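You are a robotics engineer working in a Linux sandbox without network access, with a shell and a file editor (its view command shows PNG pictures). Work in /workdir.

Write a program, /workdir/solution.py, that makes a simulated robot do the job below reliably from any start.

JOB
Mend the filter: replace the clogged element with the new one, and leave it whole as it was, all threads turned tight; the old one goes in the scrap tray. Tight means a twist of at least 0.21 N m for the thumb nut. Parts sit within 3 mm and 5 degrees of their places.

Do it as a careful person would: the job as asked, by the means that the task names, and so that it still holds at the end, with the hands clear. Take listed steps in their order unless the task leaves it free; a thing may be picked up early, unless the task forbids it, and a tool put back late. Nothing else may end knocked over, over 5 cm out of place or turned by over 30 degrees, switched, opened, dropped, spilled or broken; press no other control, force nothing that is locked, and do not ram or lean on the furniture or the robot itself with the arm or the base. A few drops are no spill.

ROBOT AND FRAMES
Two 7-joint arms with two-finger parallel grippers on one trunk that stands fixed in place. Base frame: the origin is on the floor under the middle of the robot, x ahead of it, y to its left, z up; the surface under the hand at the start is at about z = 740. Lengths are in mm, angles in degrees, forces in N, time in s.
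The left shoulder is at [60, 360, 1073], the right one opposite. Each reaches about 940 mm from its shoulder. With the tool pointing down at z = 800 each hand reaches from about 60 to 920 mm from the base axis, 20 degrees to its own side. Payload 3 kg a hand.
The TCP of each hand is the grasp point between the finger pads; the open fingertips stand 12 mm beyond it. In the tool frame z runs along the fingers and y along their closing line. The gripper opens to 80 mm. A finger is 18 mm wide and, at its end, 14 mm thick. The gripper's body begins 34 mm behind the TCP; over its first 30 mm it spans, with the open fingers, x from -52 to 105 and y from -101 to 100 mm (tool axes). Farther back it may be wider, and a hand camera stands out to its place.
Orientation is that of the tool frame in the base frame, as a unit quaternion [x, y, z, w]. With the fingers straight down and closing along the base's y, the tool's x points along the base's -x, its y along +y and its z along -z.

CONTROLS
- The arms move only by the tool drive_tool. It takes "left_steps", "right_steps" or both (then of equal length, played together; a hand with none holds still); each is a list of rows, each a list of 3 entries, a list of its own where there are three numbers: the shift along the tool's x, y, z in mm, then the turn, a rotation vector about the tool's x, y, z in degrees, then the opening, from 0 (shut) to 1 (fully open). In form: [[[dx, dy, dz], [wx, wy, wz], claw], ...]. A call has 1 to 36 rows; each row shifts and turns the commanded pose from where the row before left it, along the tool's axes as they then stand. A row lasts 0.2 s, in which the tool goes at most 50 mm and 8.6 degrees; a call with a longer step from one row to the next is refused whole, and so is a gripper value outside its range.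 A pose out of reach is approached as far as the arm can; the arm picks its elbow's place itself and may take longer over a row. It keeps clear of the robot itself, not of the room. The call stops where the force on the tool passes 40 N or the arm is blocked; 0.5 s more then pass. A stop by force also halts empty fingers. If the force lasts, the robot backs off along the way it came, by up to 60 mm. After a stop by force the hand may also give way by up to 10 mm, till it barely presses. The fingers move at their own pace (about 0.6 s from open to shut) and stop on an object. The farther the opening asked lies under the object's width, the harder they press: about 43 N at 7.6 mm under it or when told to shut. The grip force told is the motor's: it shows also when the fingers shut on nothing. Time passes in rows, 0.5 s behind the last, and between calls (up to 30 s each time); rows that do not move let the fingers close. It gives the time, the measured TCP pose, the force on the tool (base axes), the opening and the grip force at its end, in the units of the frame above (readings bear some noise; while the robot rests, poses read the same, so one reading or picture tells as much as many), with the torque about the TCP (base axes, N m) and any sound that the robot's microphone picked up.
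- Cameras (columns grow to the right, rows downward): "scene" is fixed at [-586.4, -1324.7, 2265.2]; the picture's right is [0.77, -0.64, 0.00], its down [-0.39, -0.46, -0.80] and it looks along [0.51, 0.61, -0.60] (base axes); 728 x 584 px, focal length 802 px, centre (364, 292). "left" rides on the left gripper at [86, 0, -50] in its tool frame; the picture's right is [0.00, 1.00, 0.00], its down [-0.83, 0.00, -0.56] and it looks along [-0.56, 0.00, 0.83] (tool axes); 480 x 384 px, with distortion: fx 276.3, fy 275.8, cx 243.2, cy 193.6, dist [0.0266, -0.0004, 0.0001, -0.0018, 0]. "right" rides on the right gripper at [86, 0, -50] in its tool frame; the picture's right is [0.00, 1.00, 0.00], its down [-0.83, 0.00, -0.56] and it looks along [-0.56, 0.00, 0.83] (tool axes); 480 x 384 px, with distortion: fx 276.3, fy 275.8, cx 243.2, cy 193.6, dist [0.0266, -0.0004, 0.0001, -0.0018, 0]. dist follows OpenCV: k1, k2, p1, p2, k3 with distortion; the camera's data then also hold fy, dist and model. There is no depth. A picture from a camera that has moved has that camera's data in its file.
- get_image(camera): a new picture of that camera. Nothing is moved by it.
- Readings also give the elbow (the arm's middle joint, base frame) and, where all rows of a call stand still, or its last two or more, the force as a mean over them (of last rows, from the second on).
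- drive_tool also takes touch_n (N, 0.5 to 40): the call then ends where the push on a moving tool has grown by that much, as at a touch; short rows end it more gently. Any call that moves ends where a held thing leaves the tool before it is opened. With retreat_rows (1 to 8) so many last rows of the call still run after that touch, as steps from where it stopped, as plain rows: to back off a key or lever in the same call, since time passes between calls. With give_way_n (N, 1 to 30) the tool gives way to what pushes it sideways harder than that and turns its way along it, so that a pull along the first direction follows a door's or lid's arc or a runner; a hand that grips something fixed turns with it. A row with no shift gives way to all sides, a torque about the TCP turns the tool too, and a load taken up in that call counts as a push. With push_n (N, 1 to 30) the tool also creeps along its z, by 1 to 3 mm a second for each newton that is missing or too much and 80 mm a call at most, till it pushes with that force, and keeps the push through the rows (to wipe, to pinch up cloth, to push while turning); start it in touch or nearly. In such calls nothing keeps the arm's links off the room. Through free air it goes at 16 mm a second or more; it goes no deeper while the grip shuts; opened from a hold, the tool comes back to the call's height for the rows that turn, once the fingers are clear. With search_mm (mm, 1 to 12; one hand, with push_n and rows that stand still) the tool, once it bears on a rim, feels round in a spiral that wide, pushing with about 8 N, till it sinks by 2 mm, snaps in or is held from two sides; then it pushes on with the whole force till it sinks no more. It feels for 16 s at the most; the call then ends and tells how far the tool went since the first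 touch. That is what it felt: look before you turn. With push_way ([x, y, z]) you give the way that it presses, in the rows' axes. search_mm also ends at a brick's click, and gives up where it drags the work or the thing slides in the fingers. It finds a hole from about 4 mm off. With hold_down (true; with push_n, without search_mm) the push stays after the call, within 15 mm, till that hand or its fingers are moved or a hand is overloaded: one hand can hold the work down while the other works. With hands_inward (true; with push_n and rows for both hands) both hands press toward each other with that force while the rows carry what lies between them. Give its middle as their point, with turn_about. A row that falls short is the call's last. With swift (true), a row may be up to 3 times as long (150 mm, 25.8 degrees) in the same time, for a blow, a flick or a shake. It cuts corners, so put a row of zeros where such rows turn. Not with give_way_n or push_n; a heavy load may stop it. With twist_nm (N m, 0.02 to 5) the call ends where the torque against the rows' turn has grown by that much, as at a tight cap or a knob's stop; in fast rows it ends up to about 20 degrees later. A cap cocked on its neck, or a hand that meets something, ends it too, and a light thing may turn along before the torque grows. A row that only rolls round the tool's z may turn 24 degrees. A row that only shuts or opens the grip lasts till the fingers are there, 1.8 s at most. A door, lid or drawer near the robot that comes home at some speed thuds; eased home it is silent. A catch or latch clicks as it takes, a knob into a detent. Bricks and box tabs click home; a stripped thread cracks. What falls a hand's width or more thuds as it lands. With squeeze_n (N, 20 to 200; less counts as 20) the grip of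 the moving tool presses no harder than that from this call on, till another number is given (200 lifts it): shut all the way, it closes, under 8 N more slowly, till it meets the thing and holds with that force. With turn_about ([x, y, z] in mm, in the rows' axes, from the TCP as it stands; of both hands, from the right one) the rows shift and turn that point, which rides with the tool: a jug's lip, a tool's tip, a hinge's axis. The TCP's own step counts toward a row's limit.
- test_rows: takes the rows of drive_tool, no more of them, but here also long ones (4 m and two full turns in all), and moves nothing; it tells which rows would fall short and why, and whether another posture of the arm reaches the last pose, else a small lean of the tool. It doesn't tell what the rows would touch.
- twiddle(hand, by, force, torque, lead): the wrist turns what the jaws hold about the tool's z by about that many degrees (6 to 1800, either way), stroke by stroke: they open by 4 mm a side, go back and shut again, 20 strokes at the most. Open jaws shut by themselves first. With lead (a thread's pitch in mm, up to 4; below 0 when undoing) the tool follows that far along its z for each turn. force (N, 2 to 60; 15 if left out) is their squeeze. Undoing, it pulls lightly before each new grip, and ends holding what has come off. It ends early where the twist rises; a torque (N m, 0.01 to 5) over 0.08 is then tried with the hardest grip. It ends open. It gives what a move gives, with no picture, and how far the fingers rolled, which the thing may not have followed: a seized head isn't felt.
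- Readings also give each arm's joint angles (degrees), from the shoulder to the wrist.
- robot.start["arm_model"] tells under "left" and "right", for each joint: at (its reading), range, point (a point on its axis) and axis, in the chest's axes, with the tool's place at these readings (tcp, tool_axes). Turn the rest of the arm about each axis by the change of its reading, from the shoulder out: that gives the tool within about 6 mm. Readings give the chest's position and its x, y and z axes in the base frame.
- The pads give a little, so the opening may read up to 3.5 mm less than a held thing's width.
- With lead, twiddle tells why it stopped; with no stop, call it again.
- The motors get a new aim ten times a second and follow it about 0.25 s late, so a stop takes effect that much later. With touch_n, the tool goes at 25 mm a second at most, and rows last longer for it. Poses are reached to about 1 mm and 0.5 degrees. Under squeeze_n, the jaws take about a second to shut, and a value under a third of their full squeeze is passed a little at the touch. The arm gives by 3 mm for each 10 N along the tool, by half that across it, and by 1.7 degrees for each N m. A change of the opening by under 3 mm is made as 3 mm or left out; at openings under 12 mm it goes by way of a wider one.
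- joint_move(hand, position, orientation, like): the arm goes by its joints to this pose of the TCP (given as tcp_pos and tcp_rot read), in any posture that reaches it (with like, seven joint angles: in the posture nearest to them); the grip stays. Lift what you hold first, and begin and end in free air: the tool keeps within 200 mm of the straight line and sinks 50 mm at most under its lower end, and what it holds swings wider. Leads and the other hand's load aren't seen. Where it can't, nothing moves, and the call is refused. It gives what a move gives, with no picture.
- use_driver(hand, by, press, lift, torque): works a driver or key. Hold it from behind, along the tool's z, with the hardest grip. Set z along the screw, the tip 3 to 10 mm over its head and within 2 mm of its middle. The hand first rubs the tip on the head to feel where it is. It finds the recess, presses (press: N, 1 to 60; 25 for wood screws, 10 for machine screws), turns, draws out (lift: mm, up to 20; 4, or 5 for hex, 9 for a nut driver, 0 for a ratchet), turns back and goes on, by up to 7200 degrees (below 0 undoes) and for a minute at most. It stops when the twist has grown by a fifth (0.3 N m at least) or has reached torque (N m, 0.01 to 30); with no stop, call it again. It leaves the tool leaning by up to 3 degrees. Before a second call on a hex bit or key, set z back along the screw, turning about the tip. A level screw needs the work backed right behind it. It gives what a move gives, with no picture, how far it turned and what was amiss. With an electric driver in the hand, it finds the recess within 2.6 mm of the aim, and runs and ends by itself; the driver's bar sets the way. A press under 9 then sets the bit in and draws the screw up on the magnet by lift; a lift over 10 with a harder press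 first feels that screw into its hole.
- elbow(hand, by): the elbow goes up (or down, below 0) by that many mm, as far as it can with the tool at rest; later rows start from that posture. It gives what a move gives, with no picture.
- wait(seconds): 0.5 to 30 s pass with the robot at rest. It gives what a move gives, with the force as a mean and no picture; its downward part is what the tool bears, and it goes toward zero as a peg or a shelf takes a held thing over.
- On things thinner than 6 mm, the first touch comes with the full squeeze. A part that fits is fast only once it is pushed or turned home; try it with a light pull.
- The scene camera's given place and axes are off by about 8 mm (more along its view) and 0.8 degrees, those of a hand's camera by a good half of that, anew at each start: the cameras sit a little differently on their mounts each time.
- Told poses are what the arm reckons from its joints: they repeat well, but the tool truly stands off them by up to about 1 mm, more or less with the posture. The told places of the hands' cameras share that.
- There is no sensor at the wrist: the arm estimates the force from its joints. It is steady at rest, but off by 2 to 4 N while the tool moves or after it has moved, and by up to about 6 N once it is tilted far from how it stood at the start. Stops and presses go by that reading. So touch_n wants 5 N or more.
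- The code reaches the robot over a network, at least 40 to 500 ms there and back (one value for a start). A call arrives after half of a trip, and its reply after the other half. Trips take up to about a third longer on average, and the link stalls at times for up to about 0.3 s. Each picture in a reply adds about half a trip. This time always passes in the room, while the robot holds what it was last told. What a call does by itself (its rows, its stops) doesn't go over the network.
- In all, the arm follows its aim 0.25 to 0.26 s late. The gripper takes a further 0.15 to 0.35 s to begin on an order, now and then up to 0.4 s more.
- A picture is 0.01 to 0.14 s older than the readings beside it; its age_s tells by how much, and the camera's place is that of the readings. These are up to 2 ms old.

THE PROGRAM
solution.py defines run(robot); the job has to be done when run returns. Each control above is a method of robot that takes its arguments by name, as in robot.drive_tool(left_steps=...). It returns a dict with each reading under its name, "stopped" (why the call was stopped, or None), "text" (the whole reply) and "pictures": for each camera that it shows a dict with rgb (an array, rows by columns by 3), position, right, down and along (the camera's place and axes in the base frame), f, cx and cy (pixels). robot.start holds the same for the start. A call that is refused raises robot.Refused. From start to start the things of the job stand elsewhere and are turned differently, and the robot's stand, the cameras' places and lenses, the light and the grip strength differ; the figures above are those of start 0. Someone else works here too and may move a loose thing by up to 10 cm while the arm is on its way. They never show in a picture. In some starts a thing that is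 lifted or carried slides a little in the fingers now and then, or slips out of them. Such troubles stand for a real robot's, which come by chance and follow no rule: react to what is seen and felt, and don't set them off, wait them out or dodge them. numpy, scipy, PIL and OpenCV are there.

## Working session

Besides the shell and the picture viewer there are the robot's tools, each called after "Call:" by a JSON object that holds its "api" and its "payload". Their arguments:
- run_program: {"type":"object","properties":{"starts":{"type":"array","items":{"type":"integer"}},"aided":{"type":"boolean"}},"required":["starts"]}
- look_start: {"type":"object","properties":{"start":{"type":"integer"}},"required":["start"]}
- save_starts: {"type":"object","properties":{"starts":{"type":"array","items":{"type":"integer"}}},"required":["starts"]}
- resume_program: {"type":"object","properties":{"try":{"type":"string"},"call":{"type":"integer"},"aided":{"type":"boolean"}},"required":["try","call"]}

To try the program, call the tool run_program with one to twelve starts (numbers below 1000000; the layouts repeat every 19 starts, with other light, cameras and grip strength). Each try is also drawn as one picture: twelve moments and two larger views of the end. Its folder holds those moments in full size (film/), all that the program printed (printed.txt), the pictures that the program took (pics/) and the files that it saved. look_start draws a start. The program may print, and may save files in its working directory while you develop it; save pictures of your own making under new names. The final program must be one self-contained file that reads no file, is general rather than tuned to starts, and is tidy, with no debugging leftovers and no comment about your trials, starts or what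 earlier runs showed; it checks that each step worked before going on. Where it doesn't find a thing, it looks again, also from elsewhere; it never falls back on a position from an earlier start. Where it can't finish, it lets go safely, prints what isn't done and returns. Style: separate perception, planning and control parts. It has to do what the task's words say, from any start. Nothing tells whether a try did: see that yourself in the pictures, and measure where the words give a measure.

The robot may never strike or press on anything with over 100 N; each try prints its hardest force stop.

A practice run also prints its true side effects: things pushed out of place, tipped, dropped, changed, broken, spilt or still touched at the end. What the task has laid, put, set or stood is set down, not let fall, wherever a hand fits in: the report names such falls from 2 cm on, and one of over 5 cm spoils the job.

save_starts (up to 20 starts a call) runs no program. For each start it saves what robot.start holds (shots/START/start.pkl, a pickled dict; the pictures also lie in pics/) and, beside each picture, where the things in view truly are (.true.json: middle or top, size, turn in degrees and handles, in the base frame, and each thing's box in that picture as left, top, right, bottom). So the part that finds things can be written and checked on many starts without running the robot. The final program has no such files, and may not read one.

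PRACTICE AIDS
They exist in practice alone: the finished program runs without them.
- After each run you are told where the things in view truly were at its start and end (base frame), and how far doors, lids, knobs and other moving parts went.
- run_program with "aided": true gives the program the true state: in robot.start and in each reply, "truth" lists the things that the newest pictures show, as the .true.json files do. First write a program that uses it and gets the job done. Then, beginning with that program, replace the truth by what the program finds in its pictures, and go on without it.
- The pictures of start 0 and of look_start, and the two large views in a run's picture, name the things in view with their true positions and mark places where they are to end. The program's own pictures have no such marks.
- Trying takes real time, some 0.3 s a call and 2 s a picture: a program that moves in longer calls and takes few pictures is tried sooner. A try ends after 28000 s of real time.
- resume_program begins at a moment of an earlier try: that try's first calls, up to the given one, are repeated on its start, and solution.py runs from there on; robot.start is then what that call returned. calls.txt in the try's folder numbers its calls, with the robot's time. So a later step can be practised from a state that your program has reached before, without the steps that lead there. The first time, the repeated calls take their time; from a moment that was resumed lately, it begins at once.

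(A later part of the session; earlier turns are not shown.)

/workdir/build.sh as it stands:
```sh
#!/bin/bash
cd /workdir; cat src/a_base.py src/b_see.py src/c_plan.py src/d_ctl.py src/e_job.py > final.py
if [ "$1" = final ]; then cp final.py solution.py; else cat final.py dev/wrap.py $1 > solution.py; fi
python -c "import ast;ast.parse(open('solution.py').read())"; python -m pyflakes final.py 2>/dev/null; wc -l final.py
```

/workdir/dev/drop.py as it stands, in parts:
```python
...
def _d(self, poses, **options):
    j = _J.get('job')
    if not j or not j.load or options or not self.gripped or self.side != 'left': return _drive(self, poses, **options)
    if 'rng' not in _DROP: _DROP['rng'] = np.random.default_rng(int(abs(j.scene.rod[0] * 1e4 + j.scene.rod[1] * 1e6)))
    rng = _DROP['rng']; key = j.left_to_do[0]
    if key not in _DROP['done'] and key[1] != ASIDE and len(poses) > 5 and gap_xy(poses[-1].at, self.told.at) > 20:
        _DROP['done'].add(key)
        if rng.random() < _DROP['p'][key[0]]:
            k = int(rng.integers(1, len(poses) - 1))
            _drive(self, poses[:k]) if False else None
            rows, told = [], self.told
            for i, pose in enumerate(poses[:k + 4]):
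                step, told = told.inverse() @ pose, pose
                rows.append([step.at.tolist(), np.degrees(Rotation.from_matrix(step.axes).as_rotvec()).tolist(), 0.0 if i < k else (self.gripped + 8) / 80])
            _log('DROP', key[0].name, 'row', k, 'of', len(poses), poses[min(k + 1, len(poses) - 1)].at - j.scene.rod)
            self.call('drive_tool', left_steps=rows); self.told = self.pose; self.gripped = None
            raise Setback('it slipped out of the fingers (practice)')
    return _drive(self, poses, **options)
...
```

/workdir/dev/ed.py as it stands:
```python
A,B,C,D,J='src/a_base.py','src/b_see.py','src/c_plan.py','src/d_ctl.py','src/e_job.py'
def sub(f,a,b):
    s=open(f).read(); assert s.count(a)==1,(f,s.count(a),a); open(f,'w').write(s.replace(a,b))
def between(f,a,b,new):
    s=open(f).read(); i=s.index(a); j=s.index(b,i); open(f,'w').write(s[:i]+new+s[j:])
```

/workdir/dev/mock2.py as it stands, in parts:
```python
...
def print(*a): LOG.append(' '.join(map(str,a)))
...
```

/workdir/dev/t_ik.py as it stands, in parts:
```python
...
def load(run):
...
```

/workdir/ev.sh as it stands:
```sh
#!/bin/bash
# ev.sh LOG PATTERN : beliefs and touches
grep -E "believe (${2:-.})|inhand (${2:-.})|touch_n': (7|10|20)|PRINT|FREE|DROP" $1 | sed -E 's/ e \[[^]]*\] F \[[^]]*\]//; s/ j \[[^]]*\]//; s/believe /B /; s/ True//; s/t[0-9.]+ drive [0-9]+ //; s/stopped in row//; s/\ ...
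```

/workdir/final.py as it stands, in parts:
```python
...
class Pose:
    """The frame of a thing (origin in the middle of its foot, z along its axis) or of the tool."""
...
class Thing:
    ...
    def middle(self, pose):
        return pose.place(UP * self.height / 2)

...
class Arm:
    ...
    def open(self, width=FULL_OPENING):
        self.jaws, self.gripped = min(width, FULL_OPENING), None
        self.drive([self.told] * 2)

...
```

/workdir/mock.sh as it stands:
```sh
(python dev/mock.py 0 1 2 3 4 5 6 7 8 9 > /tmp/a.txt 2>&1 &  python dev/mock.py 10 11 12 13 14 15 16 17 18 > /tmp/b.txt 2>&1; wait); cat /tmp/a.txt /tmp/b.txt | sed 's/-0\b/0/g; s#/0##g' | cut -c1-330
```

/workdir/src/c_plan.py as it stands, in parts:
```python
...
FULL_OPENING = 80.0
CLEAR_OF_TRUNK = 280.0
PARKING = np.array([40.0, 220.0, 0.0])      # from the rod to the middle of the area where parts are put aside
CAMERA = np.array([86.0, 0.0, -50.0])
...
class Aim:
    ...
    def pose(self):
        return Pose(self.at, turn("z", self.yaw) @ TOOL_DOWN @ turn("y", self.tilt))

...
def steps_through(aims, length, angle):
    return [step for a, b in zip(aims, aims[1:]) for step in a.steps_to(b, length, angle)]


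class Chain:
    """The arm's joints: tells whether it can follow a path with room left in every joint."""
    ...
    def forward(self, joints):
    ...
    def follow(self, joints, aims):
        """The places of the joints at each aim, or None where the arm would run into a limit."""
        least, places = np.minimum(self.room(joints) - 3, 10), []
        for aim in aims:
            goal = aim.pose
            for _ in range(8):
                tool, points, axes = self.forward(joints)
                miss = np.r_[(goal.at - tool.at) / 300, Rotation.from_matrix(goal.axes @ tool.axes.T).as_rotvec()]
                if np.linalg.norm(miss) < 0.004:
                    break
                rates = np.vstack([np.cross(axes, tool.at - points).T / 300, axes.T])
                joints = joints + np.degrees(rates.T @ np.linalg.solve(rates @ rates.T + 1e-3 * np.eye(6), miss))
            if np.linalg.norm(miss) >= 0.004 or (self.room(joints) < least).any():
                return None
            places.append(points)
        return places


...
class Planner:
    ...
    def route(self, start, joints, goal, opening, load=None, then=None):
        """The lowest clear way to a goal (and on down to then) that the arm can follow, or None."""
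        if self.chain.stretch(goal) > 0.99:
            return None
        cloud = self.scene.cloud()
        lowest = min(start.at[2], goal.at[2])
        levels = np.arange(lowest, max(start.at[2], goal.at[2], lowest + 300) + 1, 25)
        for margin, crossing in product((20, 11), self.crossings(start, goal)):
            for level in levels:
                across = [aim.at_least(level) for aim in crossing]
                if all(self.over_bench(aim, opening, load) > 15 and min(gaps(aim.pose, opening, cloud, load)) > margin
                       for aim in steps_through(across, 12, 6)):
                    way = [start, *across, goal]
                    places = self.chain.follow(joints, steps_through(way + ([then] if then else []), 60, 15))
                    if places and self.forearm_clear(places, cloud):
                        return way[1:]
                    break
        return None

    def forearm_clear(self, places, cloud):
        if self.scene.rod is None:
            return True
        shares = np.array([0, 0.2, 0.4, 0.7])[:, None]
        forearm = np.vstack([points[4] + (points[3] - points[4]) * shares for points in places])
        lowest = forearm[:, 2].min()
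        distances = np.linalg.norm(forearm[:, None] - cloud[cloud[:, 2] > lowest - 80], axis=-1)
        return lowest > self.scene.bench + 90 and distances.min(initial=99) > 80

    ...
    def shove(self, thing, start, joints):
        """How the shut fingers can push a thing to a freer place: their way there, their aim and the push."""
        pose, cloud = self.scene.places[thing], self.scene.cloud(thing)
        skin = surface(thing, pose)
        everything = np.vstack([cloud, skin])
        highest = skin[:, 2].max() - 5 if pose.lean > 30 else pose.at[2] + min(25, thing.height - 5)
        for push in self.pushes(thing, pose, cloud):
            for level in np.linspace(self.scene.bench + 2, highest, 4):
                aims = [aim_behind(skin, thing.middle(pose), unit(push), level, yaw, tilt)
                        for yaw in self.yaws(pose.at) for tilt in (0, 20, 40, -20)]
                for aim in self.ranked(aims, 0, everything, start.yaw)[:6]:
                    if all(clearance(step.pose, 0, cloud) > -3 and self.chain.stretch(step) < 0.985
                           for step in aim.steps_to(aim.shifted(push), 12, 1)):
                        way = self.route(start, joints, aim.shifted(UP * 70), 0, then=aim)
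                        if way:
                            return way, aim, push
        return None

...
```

View /workdir/runs/024_start1/film.png

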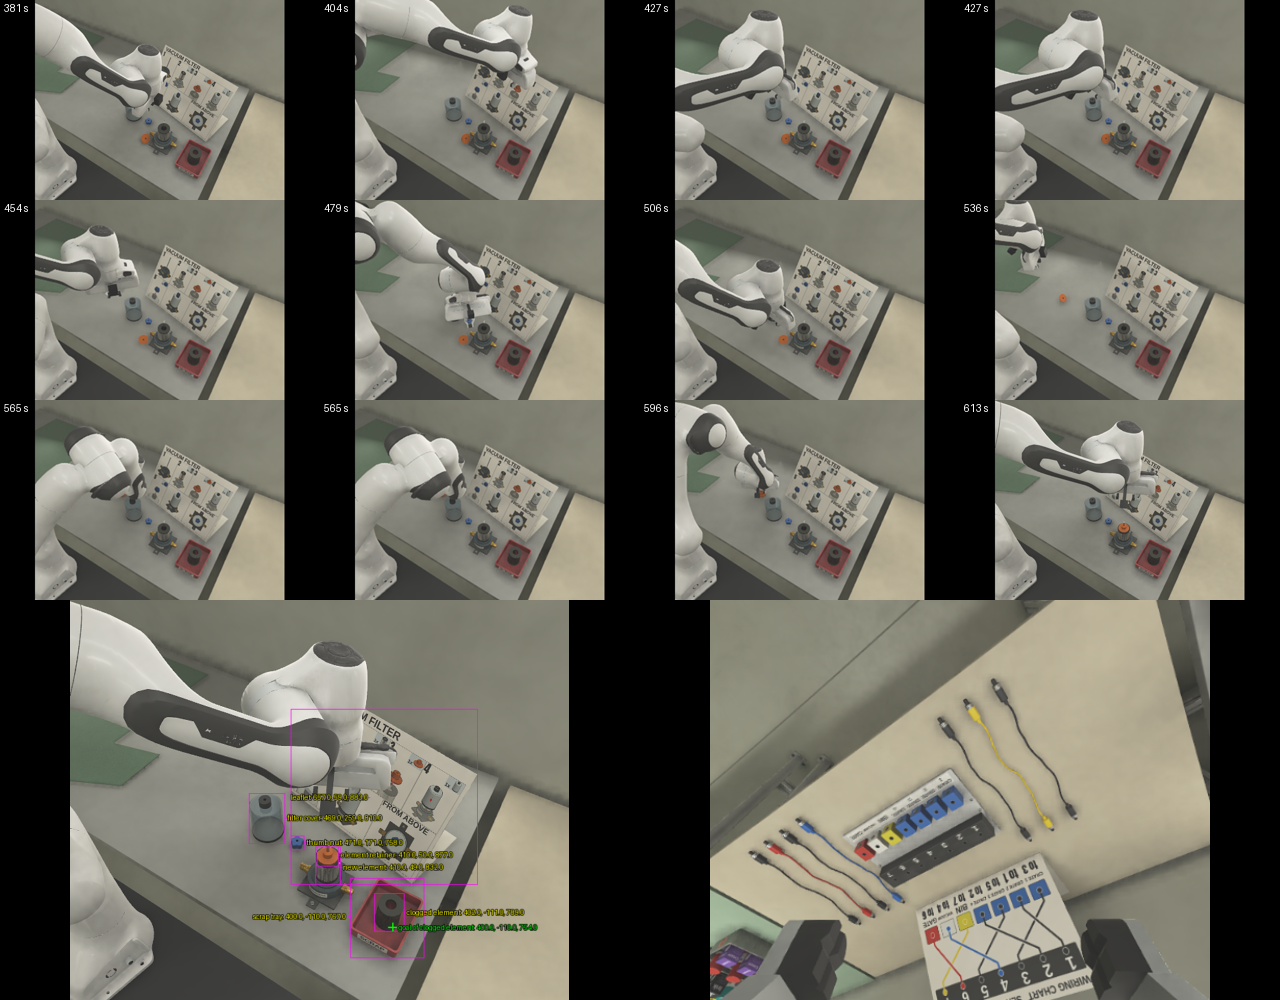

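```bash
cd /workdir && cat > /tmp/v.py <<'E'
exec(open('dev/rv.py').read())
R=pickle.load(open('runs/018_start1/rec.pkl','rb')); st=R['start']
ch=Chain(st['arm_model']['left'],Pose(np.array(st['chest position'])))
t,p,a=ch.forward(np.array([54, 44, -50, 132, 13, 29, 101.])); print(t.at); print(p); print(np.round(a,2).tolist())
im=cv2.imread('runs/024_start1/film/08_565s.png'); s=cv2.imread('runs/018_start1/pics/000_scene.png') if glob.glob('runs/018_start1/pics/000_scene.png') else cv2.imread('shots/1/pics/000_scene.png')
print(im.shape,s.shape); h=584; im=cv2.resize(im,(int(im.shape[1]*h/im.shape[0]),h)); cv2.imwrite('/tmp/s.png',np.hstack([im,s]))
E
python /tmp/v.py
```

```text
[552.  425.4 780.6]
[[  60.1  360.1 1073. ]
 [  60.1  360.1 1073. ]
 [ 189.1  182.5 1300.3]
 [ 262.7  188.7 1263.5]
 [ 486.5  324.6  970.7]
 [ 486.5  324.6  970.7]
 [ 562.6  379.3  868.7]]
[[0.0, 0.0, -1.0], [0.81, 0.59, 0.0], [-0.41, 0.56, -0.72], [0.2, 0.82, 0.53], [-0.39, -0.43, 0.81], [-0.01, 0.89, 0.47], [0.11, -0.46, 0.88]]
(400, 640, 3) (584, 728, 3)
```

View /tmp/s.png

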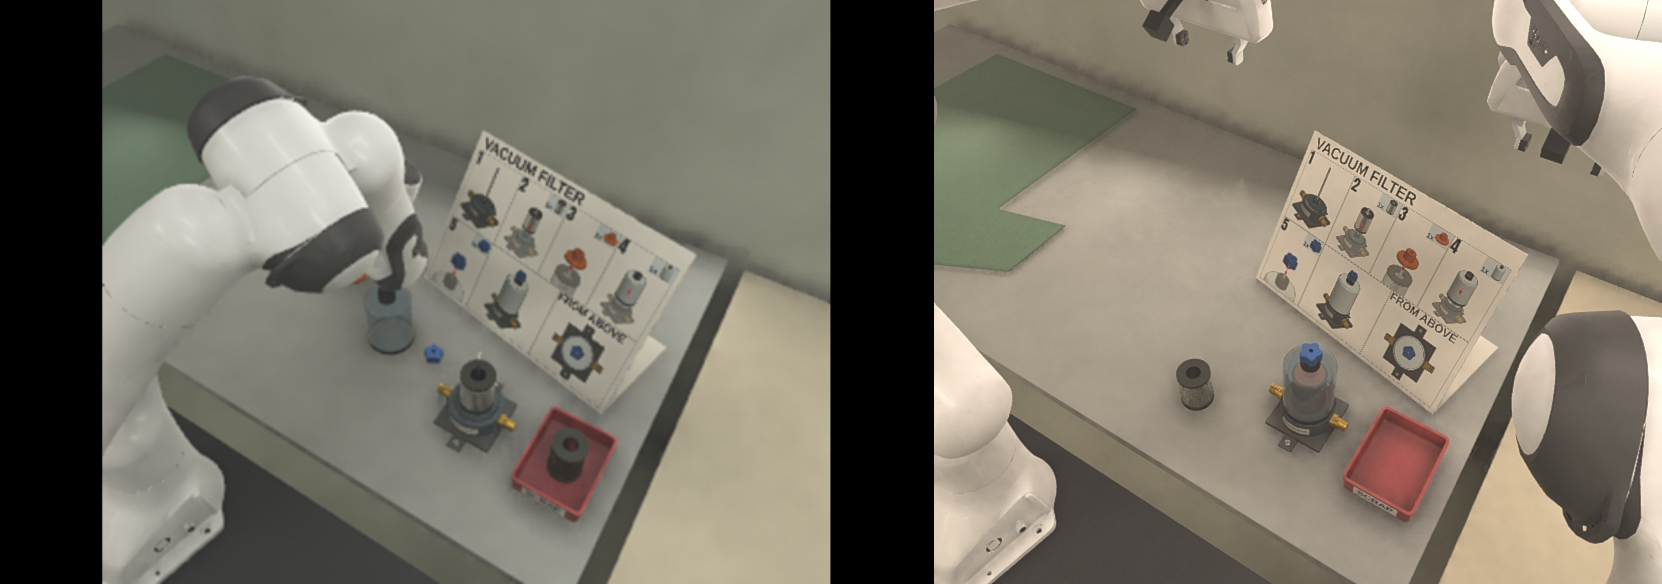

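```bash
cd /workdir && python - <<'E'
exec(open('dev/ed.py').read())
sub(C,'''"""The places of the joints at each aim, or None where the arm would run into a limit."""''','''"""Points in the forearm along some aims, or None where the arm would run into a limit."""''')
sub(C,'''            places.append(points)
        return places
''','''            middle = points[4] + (points[3] - points[4]) * np.array([0, 0.2, 0.4, 0.7])[:, None]
            places += [middle, middle[:3] - FOREARM_BULGE * axes[5]]
        return np.vstack(places)
''')
sub(C,'''                    places = self.chain.follow(joints, steps_through(way + ([then] if then else []), 60, 15))
                    if places and self.forearm_clear(places, cloud):''','''                    forearm = self.chain.follow(joints, steps_through(way + ([then] if then else []), 60, 15))
                    if forearm is not None and self.forearm_clear(forearm, cloud):''')
sub(C,'''    def forearm_clear(self, places, cloud):''','''    def forearm_clear(self, forearm, cloud):''')
sub(C,'''        shares = np.array([0, 0.2, 0.4, 0.7])[:, None]
        forearm = np.vstack([points[4] + (points[3] - points[4]) * shares for points in places])
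''','')
sub(C,'CLEAR_OF_TRUNK = 280.0\n','FOREARM_BULGE = 70.0\nCLEAR_OF_TRUNK = 280.0\n')
sub(C,'skin[:, 2].max() - 5 if pose.lean > 30','skin[:, 2].max() - 9 if pose.lean > 30')
sub(C,'return lowest > self.scene.bench + 90 and','return lowest > self.scene.bench + 80 and')
E
./build.sh;  bash mock.sh | cut -c1-60 | awk '{print $1,$2,$6,$7,$8,$9,$10}' | tr '\n' ';'; (timeout 400 python dev/mock2.py 0 40 > /tmp/a.txt 2>&1 & timeout 400 python dev/mock2.py 200 240 > /tmp/b.txt 2>&1; wait); cat /tmp/a.txt /tmp/b.txt | grep -v "shoves [012] *$" | sed -E 's/@-?[0-9]+\/-?[0-9]+//g; s/<-?[0-9]+\/-?[0-9]+//g; s/\.0//g' | cut -c1-170; cat /tmp/a.txt /tmp/b.txt | wc -l
```

```text
1611 final.py
0 ok 615 250 room 12 jm;1 ok 667 278 room 11 jm;2 ok 655 257 room 13 jm;3 ok 653 268 room 21 jm;4 ok 670 263 room 11 jm;5 ok rows 634 258 room 24;6 ok 661 257 room 32 jm;7 ok 650 262 room 14 jm;8 ok 669 260 room 27 jm;9 ok 645 261 room 16 jm;10 ok 625 249 room 23 jm;11 ok 644 261 room 11 jm;12 ok 668 259 room 13 jm;13 ok 661 267 room 23 jm;14 ok 663 267 room 13 jm;15 ok 647 260 room 21 jm;16 ok 651 263 room 16 jm;17 ok 662 262 room 26 jm;18 ok 638 258 room 17 jm;13 FAIL (7, 'thumb nut', [26, -61], 90, 103) carries 7 15s | [] shoves 6 13 FAIL unreachable [760.  50.] rows 547 233 room 23 jm 2 15 
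213 OK (1, 'cover', [78, 47], 91, -55) carries 9 21s | ['er: blocked by the new element'] shoves 3 
37
```

```bash
cd /workdir && python - <<'E'
exec(open('dev/ed.py').read())
sub('dev/drop.py',"if not j or not j.load or options","if not _J.get('truth') or not j or not j.load or options")
E
./build.sh dev/drop.py
```

```text
1611 final.py
```

Call:
{"api": "run_program", "payload": {"starts": [19,20,21,22,23,24,25,26,27,28,29,31]}}

```text
start 19: the program ran to its end; ended at 695 s after 193 calls; force stops 0; side effects: none; picture: runs/025_start19/film.png
truly, at the start (base frame, mm): new element middle [500.0, -34.0, 785.0], turned -78.0 degrees; element retainer middle [410.0, 0.0, 877.0], turned -90.0 degrees; filter cover middle [410.0, 0.0, 850.0], turned -90.0 degrees; thumb nut middle [410.0, 0.0, 918.0], turned -90.0 degrees; clogged element middle [410.0, 0.0, 832.0], turned -90.0 degrees; scrap tray top [400.0, -160.0, 754.0], turned -90.0 degrees; scrap tray middle [400.0, -160.0, 767.0], turned -90.0 degrees; leaflet middle [682.0, -10.0, 883.0], turned -94.0 degrees
truly, at the end (base frame, mm): new element middle [411.0, 0.0, 832.0], turned -68.0 degrees; element retainer middle [411.0, 0.0, 877.0], turned -172.0 degrees; filter cover middle [410.0, 0.0, 850.0], turned -103.0 degrees; thumb nut middle [410.0, 0.0, 918.0], turned -84.0 degrees; clogged element middle [401.0, -160.0, 789.0], turned -87.0 degrees; scrap tray top [400.0, -160.0, 754.0], turned -90.0 degrees; scrap tray middle [400.0, -160.0, 767.0], turned -90.0 degrees; leaflet middle [682.0, -10.0, 883.0], turned -94.0 degrees
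The filter is mended, and the clogged element is in the scrap tray.

start 20: the program ran to its end; ended at 648 s after 184 calls; force stops 0; side effects: none; picture: runs/025_start20/film.png
truly, at the start (base frame, mm): new element middle [344.0, 222.0, 785.0], turned -101.0 degrees; element retainer middle [410.0, 50.0, 877.0], turned -90.0 degrees; filter cover middle [410.0, 50.0, 850.0], turned -90.0 degrees; thumb nut middle [410.0, 50.0, 918.0], turned -90.0 degrees; clogged element middle [410.0, 50.0, 832.0], turned -90.0 degrees; leaflet middle [657.0, 59.0, 883.0], turned -103.0 degrees; scrap tray middle [400.0, -110.0, 767.0], turned -90.0 degrees
truly, at the end (base frame, mm): new element middle [410.0, 50.0, 832.0], turned -103.0 degrees; element retainer middle [409.0, 50.0, 877.0], turned -47.0 degrees; filter cover middle [411.0, 50.0, 850.0], turned -94.0 degrees; thumb nut middle [410.0, 50.0, 918.0], turned -98.0 degrees; clogged element middle [403.0, -110.0, 789.0], turned -116.0 degrees; scrap tray top [400.0, -110.0, 754.0], turned -90.0 degrees; leaflet middle [657.0, 59.0, 883.0], turned -103.0 degrees; scrap tray middle [400.0, -110.0, 767.0], turned -90.0 degrees
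The filter is mended, and the clogged element is in the scrap tray.

start 21: the program ran to its end; ended at 620 s after 165 calls; force stops 0; side effects: none; picture: runs/025_start21/film.png
truly, at the start (base frame, mm): new element middle [600.0, 178.0, 785.0], turned 133.0 degrees; element retainer middle [560.0, 50.0, 877.0], turned -90.0 degrees; filter cover middle [560.0, 50.0, 850.0], turned -90.0 degrees; thumb nut middle [560.0, 50.0, 918.0], turned -90.0 degrees; clogged element middle [560.0, 50.0, 832.0], turned -90.0 degrees; scrap tray top [550.0, -110.0, 754.0], turned -90.0 degrees
truly, at the end (base frame, mm): new element middle [559.0, 50.0, 832.0], turned 128.0 degrees; element retainer middle [560.0, 50.0, 877.0], turned -90.0 degrees; filter cover middle [560.0, 50.0, 850.0], turned -94.0 degrees; thumb nut middle [560.0, 50.0, 918.0], turned -148.0 degrees; clogged element middle [553.0, -112.0, 789.0], turned -144.0 degrees; scrap tray top [550.0, -110.0, 754.0], turned -90.0 degrees; leaflet middle [809.0, 97.0, 883.0], turned -78.0 degrees; scrap tray middle [550.0, -110.0, 767.0], turned -90.0 degrees
The filter is mended, and the clogged element is in the scrap tray.

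start 22: the program ran to its end; ended at 608 s after 163 calls; force stops 0; side effects: none; picture: runs/025_start22/film.png
truly, at the start (base frame, mm): new element middle [431.0, 149.0, 785.0], turned -147.0 degrees; element retainer middle [460.0, 0.0, 877.0], turned -90.0 degrees; filter cover middle [460.0, 0.0, 850.0], turned -90.0 degrees; thumb nut middle [460.0, 0.0, 918.0], turned -90.0 degrees; clogged element middle [460.0, 0.0, 832.0], turned -90.0 degrees; leaflet middle [719.0, 111.0, 883.0], turned -90.0 degrees
truly, at the end (base frame, mm): new element middle [460.0, 0.0, 832.0], turned -145.0 degrees; element retainer middle [460.0, 1.0, 877.0], turned -54.0 degrees; filter cover middle [459.0, 0.0, 850.0], turned -88.0 degrees; thumb nut middle [460.0, 0.0, 918.0], turned -85.0 degrees; clogged element middle [452.0, -161.0, 789.0], turned -115.0 degrees; scrap tray top [450.0, -160.0, 754.0], turned -90.0 degrees; scrap tray middle [450.0, -160.0, 767.0], turned -90.0 degrees; leaflet middle [719.0, 111.0, 883.0], turned -90.0 degrees
The filter is mended, and the clogged element is in the scrap tray.

start 23: the program ran to its end; ended at 627 s after 181 calls; force stops 0; side effects: none; picture: runs/025_start23/film.png
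truly, at the start (base frame, mm): new element middle [475.0, 284.0, 785.0], turned -59.0 degrees; element retainer middle [460.0, 100.0, 877.0], turned -90.0 degrees; filter cover middle [460.0, 100.0, 850.0], turned -90.0 degrees; thumb nut middle [460.0, 100.0, 918.0], turned -90.0 degrees; clogged element middle [460.0, 100.0, 832.0], turned -90.0 degrees; scrap tray top [450.0, -60.0, 754.0], turned -90.0 degrees; scrap tray middle [450.0, -60.0, 767.0], turned -90.0 degrees; leaflet middle [692.0, 167.0, 883.0], turned -73.0 degrees
truly, at the end (base frame, mm): new element middle [460.0, 99.0, 832.0], turned -54.0 degrees; element retainer middle [460.0, 100.0, 877.0], turned -79.0 degrees; filter cover middle [459.0, 101.0, 850.0], turned -100.0 degrees; thumb nut middle [460.0, 100.0, 918.0], turned -61.0 degrees; clogged element middle [450.0, -62.0, 789.0], turned -122.0 degrees; scrap tray top [450.0, -60.0, 754.0], turned -90.0 degrees; scrap tray middle [450.0, -60.0, 767.0], turned -90.0 degrees
The filter is mended, and the clogged element is in the scrap tray.

start 24: the program ran to its end; ended at 916 s after 278 calls; force stops 0; side effects: none; picture: runs/025_start24/film.png
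truly, at the start (base frame, mm): new element middle [330.0, -128.0, 785.0], turned -5.0 degrees; element retainer middle [460.0, -100.0, 877.0], turned -90.0 degrees; filter cover middle [460.0, -100.0, 850.0], turned -90.0 degrees; thumb nut middle [460.0, -100.0, 918.0], turned -90.0 degrees; clogged element middle [460.0, -100.0, 832.0], turned -90.0 degrees; scrap tray top [450.0, -260.0, 754.0], turned -90.0 degrees; scrap tray middle [450.0, -260.0, 767.0], turned -90.0 degrees; leaflet middle [672.0, -50.0, 883.0], turned -88.0 degrees
truly, at the end (base frame, mm): new element middle [460.0, -99.0, 832.0], turned -4.0 degrees; element retainer middle [460.0, -100.0, 877.0], turned -76.0 degrees; filter cover middle [460.0, -100.0, 850.0], turned -51.0 degrees; thumb nut middle [460.0, -100.0, 918.0], turned -39.0 degrees; clogged element middle [450.0, -259.0, 789.0], turned 79.0 degrees; scrap tray top [450.0, -260.0, 754.0], turned -90.0 degrees; leaflet middle [672.0, -50.0, 883.0], turned -88.0 degrees; scrap tray middle [450.0, -260.0, 767.0], turned -90.0 degrees
The filter is mended, and the clogged element is in the scrap tray.

start 25: the program ran to its end; ended at 697 s after 176 calls; force stops 0; side effects: none; picture: runs/025_start25/film.png
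truly, at the start (base frame, mm): new element middle [649.0, 145.0, 785.0], turned -121.0 degrees; element retainer middle [610.0, 0.0, 877.0], turned -90.0 degrees; filter cover middle [610.0, 0.0, 850.0], turned -90.0 degrees; thumb nut middle [610.0, 0.0, 918.0], turned -90.0 degrees; clogged element middle [610.0, 0.0, 832.0], turned -90.0 degrees; scrap tray top [600.0, -160.0, 754.0], turned -90.0 degrees; scrap tray middle [600.0, -160.0, 767.0], turned -90.0 degrees
truly, at the end (base frame, mm): new element middle [611.0, 0.0, 832.0], turned -126.0 degrees; element retainer middle [611.0, 0.0, 877.0], turned -134.0 degrees; filter cover middle [610.0, 0.0, 850.0], turned -90.0 degrees; thumb nut middle [610.0, 0.0, 918.0], turned -171.0 degrees; clogged element middle [602.0, -160.0, 789.0], turned -129.0 degrees; scrap tray top [600.0, -160.0, 754.0], turned -90.0 degrees; scrap tray middle [600.0, -160.0, 767.0], turned -90.0 degrees; leaflet middle [956.0, 37.0, 883.0], turned -86.0 degrees
The filter is mended, and the clogged element is in the scrap tray.

start 26: the program ran to its end; ended at 579 s after 162 calls; force stops 0; side effects: none; picture: runs/025_start26/film.png
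truly, at the start (base frame, mm): new element middle [402.0, 114.0, 785.0], turned -8.0 degrees; element retainer middle [410.0, 0.0, 877.0], turned -90.0 degrees; filter cover middle [410.0, 0.0, 850.0], turned -90.0 degrees; thumb nut middle [410.0, 0.0, 918.0], turned -90.0 degrees; clogged element middle [410.0, 0.0, 832.0], turned -90.0 degrees; scrap tray top [400.0, -160.0, 754.0], turned -90.0 degrees; scrap tray middle [400.0, -160.0, 767.0], turned -90.0 degrees; leaflet middle [705.0, 20.0, 883.0], turned -83.0 degrees
truly, at the end (base frame, mm): new element middle [411.0, 0.0, 832.0], turned -4.0 degrees; element retainer middle [411.0, 0.0, 877.0], turned -147.0 degrees; filter cover middle [411.0, 0.0, 850.0], turned -103.0 degrees; thumb nut middle [410.0, 0.0, 918.0], turned -111.0 degrees; clogged element middle [402.0, -161.0, 789.0], turned -102.0 degrees; scrap tray top [400.0, -160.0, 754.0], turned -90.0 degrees; scrap tray middle [400.0, -160.0, 767.0], turned -90.0 degrees; leaflet middle [705.0, 20.0, 883.0], turned -83.0 degrees
The filter is mended, and the clogged element is in the scrap tray.

start 27: the program ran to its end; ended at 626 s after 161 calls; force stops 0; side effects: none; picture: runs/025_start27/film.png
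truly, at the start (base frame, mm): new element middle [740.0, 142.0, 785.0], turned 110.0 degrees; element retainer middle [710.0, 0.0, 877.0], turned -90.0 degrees; filter cover middle [710.0, 0.0, 850.0], turned -90.0 degrees; thumb nut middle [710.0, 0.0, 918.0], turned -90.0 degrees; clogged element middle [710.0, 0.0, 832.0], turned -90.0 degrees; scrap tray top [700.0, -160.0, 754.0], turned -90.0 degrees; scrap tray middle [700.0, -160.0, 767.0], turned -90.0 degrees
truly, at the end (base frame, mm): new element middle [711.0, 0.0, 832.0], turned 113.0 degrees; element retainer middle [711.0, 0.0, 877.0], turned -105.0 degrees; filter cover middle [711.0, 0.0, 850.0], turned -90.0 degrees; thumb nut middle [710.0, 0.0, 918.0], turned -122.0 degrees; clogged element middle [702.0, -161.0, 789.0], turned -142.0 degrees; scrap tray top [700.0, -160.0, 754.0], turned -90.0 degrees; scrap tray middle [700.0, -160.0, 767.0], turned -90.0 degrees; leaflet middle [1000.0, 102.0, 883.0], turned -79.0 degrees
The filter is mended, and the clogged element is in the scrap tray.

start 28: the program ran to its end; ended at 627 s after 179 calls; force stops 0; side effects: none; picture: runs/025_start28/film.png
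truly, at the start (base frame, mm): new element middle [439.0, 105.0, 785.0], turned 144.0 degrees; element retainer middle [460.0, -50.0, 877.0], turned -90.0 degrees; filter cover middle [460.0, -50.0, 850.0], turned -90.0 degrees; thumb nut middle [460.0, -50.0, 918.0], turned -90.0 degrees; clogged element middle [460.0, -50.0, 832.0], turned -90.0 degrees; scrap tray top [450.0, -210.0, 754.0], turned -90.0 degrees; leaflet middle [687.0, 76.0, 883.0], turned -85.0 degrees; scrap tray middle [450.0, -210.0, 767.0], turned -90.0 degrees
truly, at the end (base frame, mm): new element middle [460.0, -51.0, 832.0], turned 146.0 degrees; element retainer middle [460.0, -51.0, 877.0], turned -111.0 degrees; filter cover middle [461.0, -50.0, 850.0], turned -90.0 degrees; thumb nut middle [460.0, -50.0, 918.0], turned 16.0 degrees; clogged element middle [449.0, -212.0, 789.0], turned -86.0 degrees; scrap tray top [450.0, -210.0, 754.0], turned -90.0 degrees; scrap tray middle [450.0, -210.0, 767.0], turned -90.0 degrees
The filter is mended, and the clogged element is in the scrap tray.

start 29: the program ran to its end; ended at 581 s after 161 calls; force stops 0; side effects: none; picture: runs/025_start29/film.png
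truly, at the start (base frame, mm): new element middle [346.0, 157.0, 785.0], turned -159.0 degrees; element retainer middle [460.0, 0.0, 877.0], turned -90.0 degrees; filter cover middle [460.0, 0.0, 850.0], turned -90.0 degrees; thumb nut middle [460.0, 0.0, 918.0], turned -90.0 degrees; clogged element middle [460.0, 0.0, 832.0], turned -90.0 degrees; scrap tray middle [450.0, -160.0, 767.0], turned -90.0 degrees
truly, at the end (base frame, mm): new element middle [460.0, 0.0, 832.0], turned -161.0 degrees; element retainer middle [461.0, 0.0, 877.0], turned -74.0 degrees; filter cover middle [459.0, 0.0, 850.0], turned -80.0 degrees; thumb nut middle [460.0, 0.0, 918.0], turned -90.0 degrees; clogged element middle [451.0, -161.0, 789.0], turned -101.0 degrees; scrap tray top [450.0, -160.0, 754.0], turned -90.0 degrees; scrap tray middle [450.0, -160.0, 767.0], turned -90.0 degrees; leaflet middle [763.0, 38.0, 883.0], turned -97.0 degrees
The filter is mended, and the clogged element is in the scrap tray.

start 31: the program ran to its end; ended at 628 s after 159 calls; force stops 0; side effects: none; picture: runs/025_start31/film.png
truly, at the start (base frame, mm): new element middle [785.0, 174.0, 785.0], turned 120.0 degrees; element retainer middle [760.0, 50.0, 877.0], turned -90.0 degrees; filter cover middle [760.0, 50.0, 850.0], turned -90.0 degrees; thumb nut middle [760.0, 50.0, 918.0], turned -90.0 degrees; clogged element middle [760.0, 50.0, 832.0], turned -90.0 degrees; scrap tray top [750.0, -110.0, 754.0], turned -90.0 degrees
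truly, at the end (base frame, mm): new element middle [760.0, 49.0, 832.0], turned 125.0 degrees; element retainer middle [760.0, 50.0, 877.0], turned -162.0 degrees; filter cover middle [761.0, 50.0, 850.0], turned -88.0 degrees; thumb nut middle [760.0, 50.0, 918.0], turned 70.0 degrees; clogged element middle [749.0, -108.0, 789.0], turned -129.0 degrees; scrap tray top [750.0, -110.0, 754.0], turned -90.0 degrees; scrap tray middle [750.0, -110.0, 767.0], turned -90.0 degrees; leaflet middle [1048.0, 61.0, 883.0], turned -106.0 degrees
The filter is mended, and the clogged element is in the scrap tray.
```

```bash
cd /workdir && for d in runs/025*; do echo "== ${d#runs/025_} $(grep -c '' $d/log.txt) $(grep -E '^PRINT|^FREE|^FOUND|inhand.*d \[[^]]*[1-9]' $d/log.txt | grep -v mended | sed -E 's/PRINT //; s/ tilt.*//' | cut -c1-70 | tr '\n' '|')"; done; grep -h "twist_nm': 0.45" runs/025*/log.txt | sed -E 's/.*\] (stopped.*)/\1/' | sort | uniq -c
```

```text
== start19 264 thumb nut: it slipped out of the fingers|FOUND thumb nut [ 50. 107.   8.] lean 0 head 97 0.73 |  inhand clogged element d [-3.2  0.   3.2]|  inhand new element d [-3.2  0.   3.2]|FOUND retainer [  0.   0. 129.] lean 0 head 27 0.60 |
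== start20 254 cover: it isn't where it should be|FOUND cover [103. 360.  60.] lean 0 head 153 0.77 |
== start21 224   inhand clogged element d [-3.2 -0.   3.2]|  inhand new element d [ 0.  -0.   4.5]|
== start22 222   inhand new element d [-3.2  0.   3.2]|
== start23 248   inhand clogged element d [-4.3  0.   4.2]|  inhand new element d [-4.2 -0.   4.3]|retainer: it slipped out of the fingers|FOUND retainer [-21. 278.  11.] lean 0 head -1 0.76 |
== start24 381   inhand clogged element d [0.  0.  4.5]|cover: it slipped out of the fingers|FOUND cover [-85. 260.  40.] lean 90 head 174 0.58 |FREE cover|cover: the hand can't get at it there|FOUND cover [-62. 267.  40.] lean 90 head 175 0.58 |FREE cover|cover: the hand can't get at it there|FOUND cover [-26. 768.  40.] lean 90 head -180 0.42 |  inhand cover d [-4.9 -0.   3.5]|FOUND cover [-20. 400.  60.] lean 0 head 113 0.72 |
== start25 243   inhand thumb nut d [-0. -0.  3.]|  inhand retainer d [-0.  0.  3.]|new element: it isn't where it should be|FOUND new element [108. 178.  35.] lean 0 head -71 0.78 |
== start26 221   inhand clogged element d [-2.1 -0.   2.1]|
== start27 220   inhand new element d [-3.2  0.   3.2]|
== start28 247   inhand clogged element d [-3.2  0.   3.2]|  inhand new element d [-3.2 -0.   3.2]|retainer: the jaws closed to 0 mm, not 21|FOUND retainer [ 23. 171.  10.] lean 0 head -75 0.77 |
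== start29 220   inhand new element d [0.  0.  4.5]|
== start31 218   inhand thumb nut d [0.  0.  7.5]|  inhand clogged element d [-4.2  0.   4.2]|
      1   #168 t616.0 drive 36 {'twist_nm': 0.45} [410.9  50.  925.4] y-152 t-0 e [ 0.6 -0.  -0.4] F [3.4 1.1 0.3] o 30.4 j [21, 0, 21, 143, 0, 37, -111] 
      1   #177 t649.0 drive 36 {'twist_nm': 0.45} [409.8   0.9 927.3] y-75 t1 e [-0.2  0.4  0. ] F [-0.1 -1.2  2.6] o 30.3 j [22, 5, 24, 136, -4, 40, -26] 
      2 stopped in row 13 the torque grew by the amount asked
      1 stopped in row 19 the torque grew by the amount asked
      1 stopped in row 21 the torque grew by the amount asked
      2 stopped in row 26 the torque grew by the amount asked
      1 stopped in row 27 the torque grew by the amount asked
      3 stopped in row 3 the torque grew by the amount asked
      1 stopped in row 5 the torque grew by the amount asked
      1 stopped in row 6 the torque grew by the amount asked
```

View /workdir/runs/025_start24/film.png

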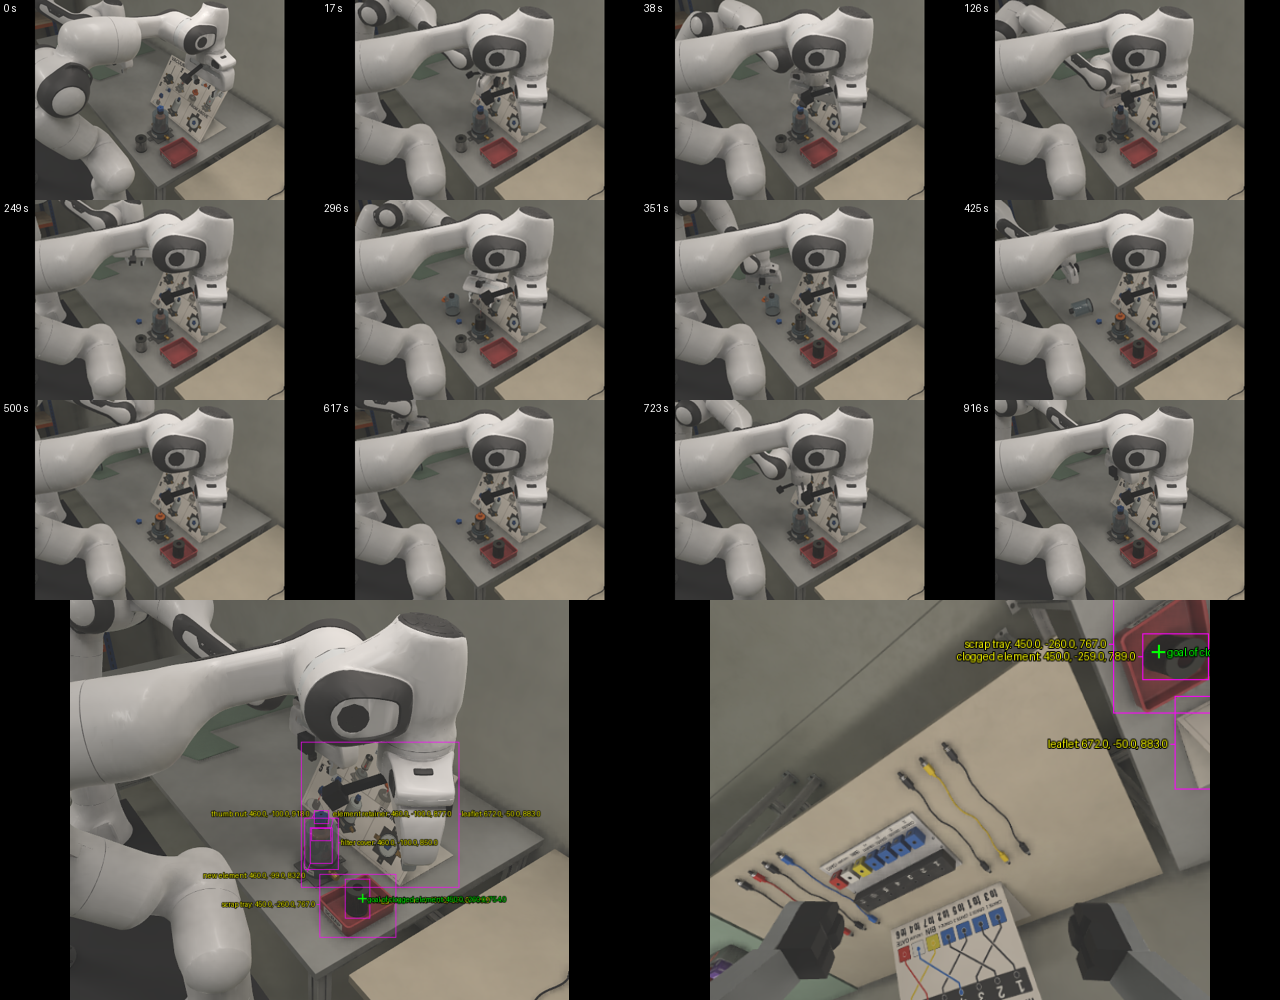

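```bash
cd /workdir && wc -l src/*.py && cat build.sh && ./ev.sh runs/025_start24/log.txt cover | head -80; ls runs | tail -15
```

```text
  146 src/a_base.py
  294 src/b_see.py
  516 src/c_plan.py
  155 src/d_ctl.py
  500 src/e_job.py
 1611 total
#!/bin/bash
cd /workdir; cat src/a_base.py src/b_see.py src/c_plan.py src/d_ctl.py src/e_job.py > final.py
if [ "$1" = final ]; then cp final.py solution.py; else cat final.py dev/wrap.py $1 > solution.py; fi
python -c "import ast;ast.parse(open('solution.py').read())"; python -m pyflakes final.py 2>/dev/null; wc -l final.py
 #35 f10 [460.6 -98.6 925.5] y154 t-0 o 60.1 
 #40 f20 [460. -98.6 942.8] y85 t-0 o 30.6 
 #44 f7 [420.8 41.2 766. ] y54 t-0 o 30.6 9 TOUCH
 B cover [-0. -0.1 40. ] lean 0 0.94 
 #53 f10 [460.2 -99.2 908.2] y46 t0 o 59.4 
 #55 f20 [460.5 -99.1 912.7] y46 t0 o 29.5 
 H [-0. -0. 0.] tilt 0.0->0.0 0.60 
 #60 f7 [440.8 140.2 869. ] y37 t0 o 29.5 9 TOUCH
 B cover [-19.9 239.5 0. ] lean 0 0.67 
 #67 f10 [461.1 -99. 888.8] y32 t-0 o 50.8 
 #69 f20 [460.9 -98.9 894.3] y32 t-0 o 20.5 
 #73 f7 [461.3 261.3 772.4] y39 t-0 o 20.5 9 TOUCH
 #80 f10 [461.1 -99.6 854.8] y32 t45 o 79.6 
 #82 f20 [461.1 -98.8 859.9] y32 t45 o 53.6 
 #89 f7 [ 448.4 -259.1 811.6] y-159 t45 o 53.6 10 TOUCH
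 #97 f10 [ 329.5 -127.2 808.3] y-162 t45 o 79.9 
 #99 f20 [ 329.6 -127.1 813.1] y-162 t45 o 52.9 
 #104 f7 [460. -99.4 854.8] y-164 t45 o 52.6 30 TOUCH
 #111 f10 [461.9 261.6 772.3] y-129 t-0 o 50.8 
 #113 f20 [462.1 261.9 777.8] y-129 t-0 o 21.2 
 #118 f7 [460.7 -98.3 941.7] y-122 t-0 o 21.2 6 TOUCH
 B cover [-19.9 239.6 0. ] lean 0 0.68 
 #126 f10 [440.6 140.6 867.4] y-117 t0 o 60.1 
 #128 f20 [440.3 140.9 872. ] y-117 t0 o 28.4 
PRINT cover: it slipped out of the fingers
 B cover [-25.6 254.1 39.8] lean 90 0.58 
FREE cover
 #142 f10 [293.5 139.2 767.6] y-130 t40 o 0.0 
 #143 f20 [332.1 150. 767.9] y-130 t40 o 0.0 
 #144 f20 [327.4 147.9 768.2] y-130 t40 o 0.0 
PRINT cover: the hand can't get at it there
 B cover [ -2.4 261.2 40.2] lean 90 0.58 
FREE cover
 #158 f10 [313.8 168.2 767.6] y-141 t40 o 0.0 
 #159 f20 [353.3 168.9 767.5] y-141 t40 o 0.0 
 #160 f20 [348.6 168.7 767.5] y-141 t40 o 0.0 
PRINT cover: the hand can't get at it there
 B cover False
 B cover False
 B cover False
 B cover False
 B cover [ 34. 768.2 40.1] lean 90 0.42 
 B cover [ 33. 767.8 40.6] lean 90 0.50 
 #213 f10 [379.3 668.8 790.7] y0 t-35 o 59.8 
 #215 f20 [379.3 668.9 794.9] y0 t-35 o 29.2 
 H [-4.9 -0. 3.5] tilt 55.0->55.0 0.87 
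 #220 f7 [441.1 301.4 871.2] y2 t55 o 29.2 9 TOUCH
 B cover [-20. 400.2 0. ] lean 0 0.83 
 B cover [-20.5 400.5 -0. ] lean 0 0.72 
 B cover [-20.4 400.3 0. ] lean 0 0.66 
 #235 f10 [440.5 301.7 867.2] y16 t0 o 60.1 
 #237 f20 [440.3 302. 872.7] y16 t0 o 27.7 
 H [0. 0. 0.] tilt 0.1->0.1 0.50 
 #242 f7 [ 460.7 -100. 907.2] y18 t-0 o 27.7 32 TOUCH
 B cover [-0. -0.2 39.4] lean 0 0.93 
 #251 f10 [419.5 42.2 765.6] y-30 t0 o 59.8 
 #253 f20 [420.3 42.8 770.8] y-30 t-0 o 29.9 
 #258 f7 [459.3 -99. 932.2] y-29 t0 o 29.9 6 TOUCH
 #267 f10 [459.7 -99.3 930.8] y-150 t-0 o 60.1 
PRINT The filter is mended, and the clogged element is in the scrap tray.
022_start9
023_start3
024_start1
025_start19
025_start20
025_start21
025_start22
025_start23
025_start24
025_start25
025_start26
025_start27
025_start28
025_start29
025_start31
```

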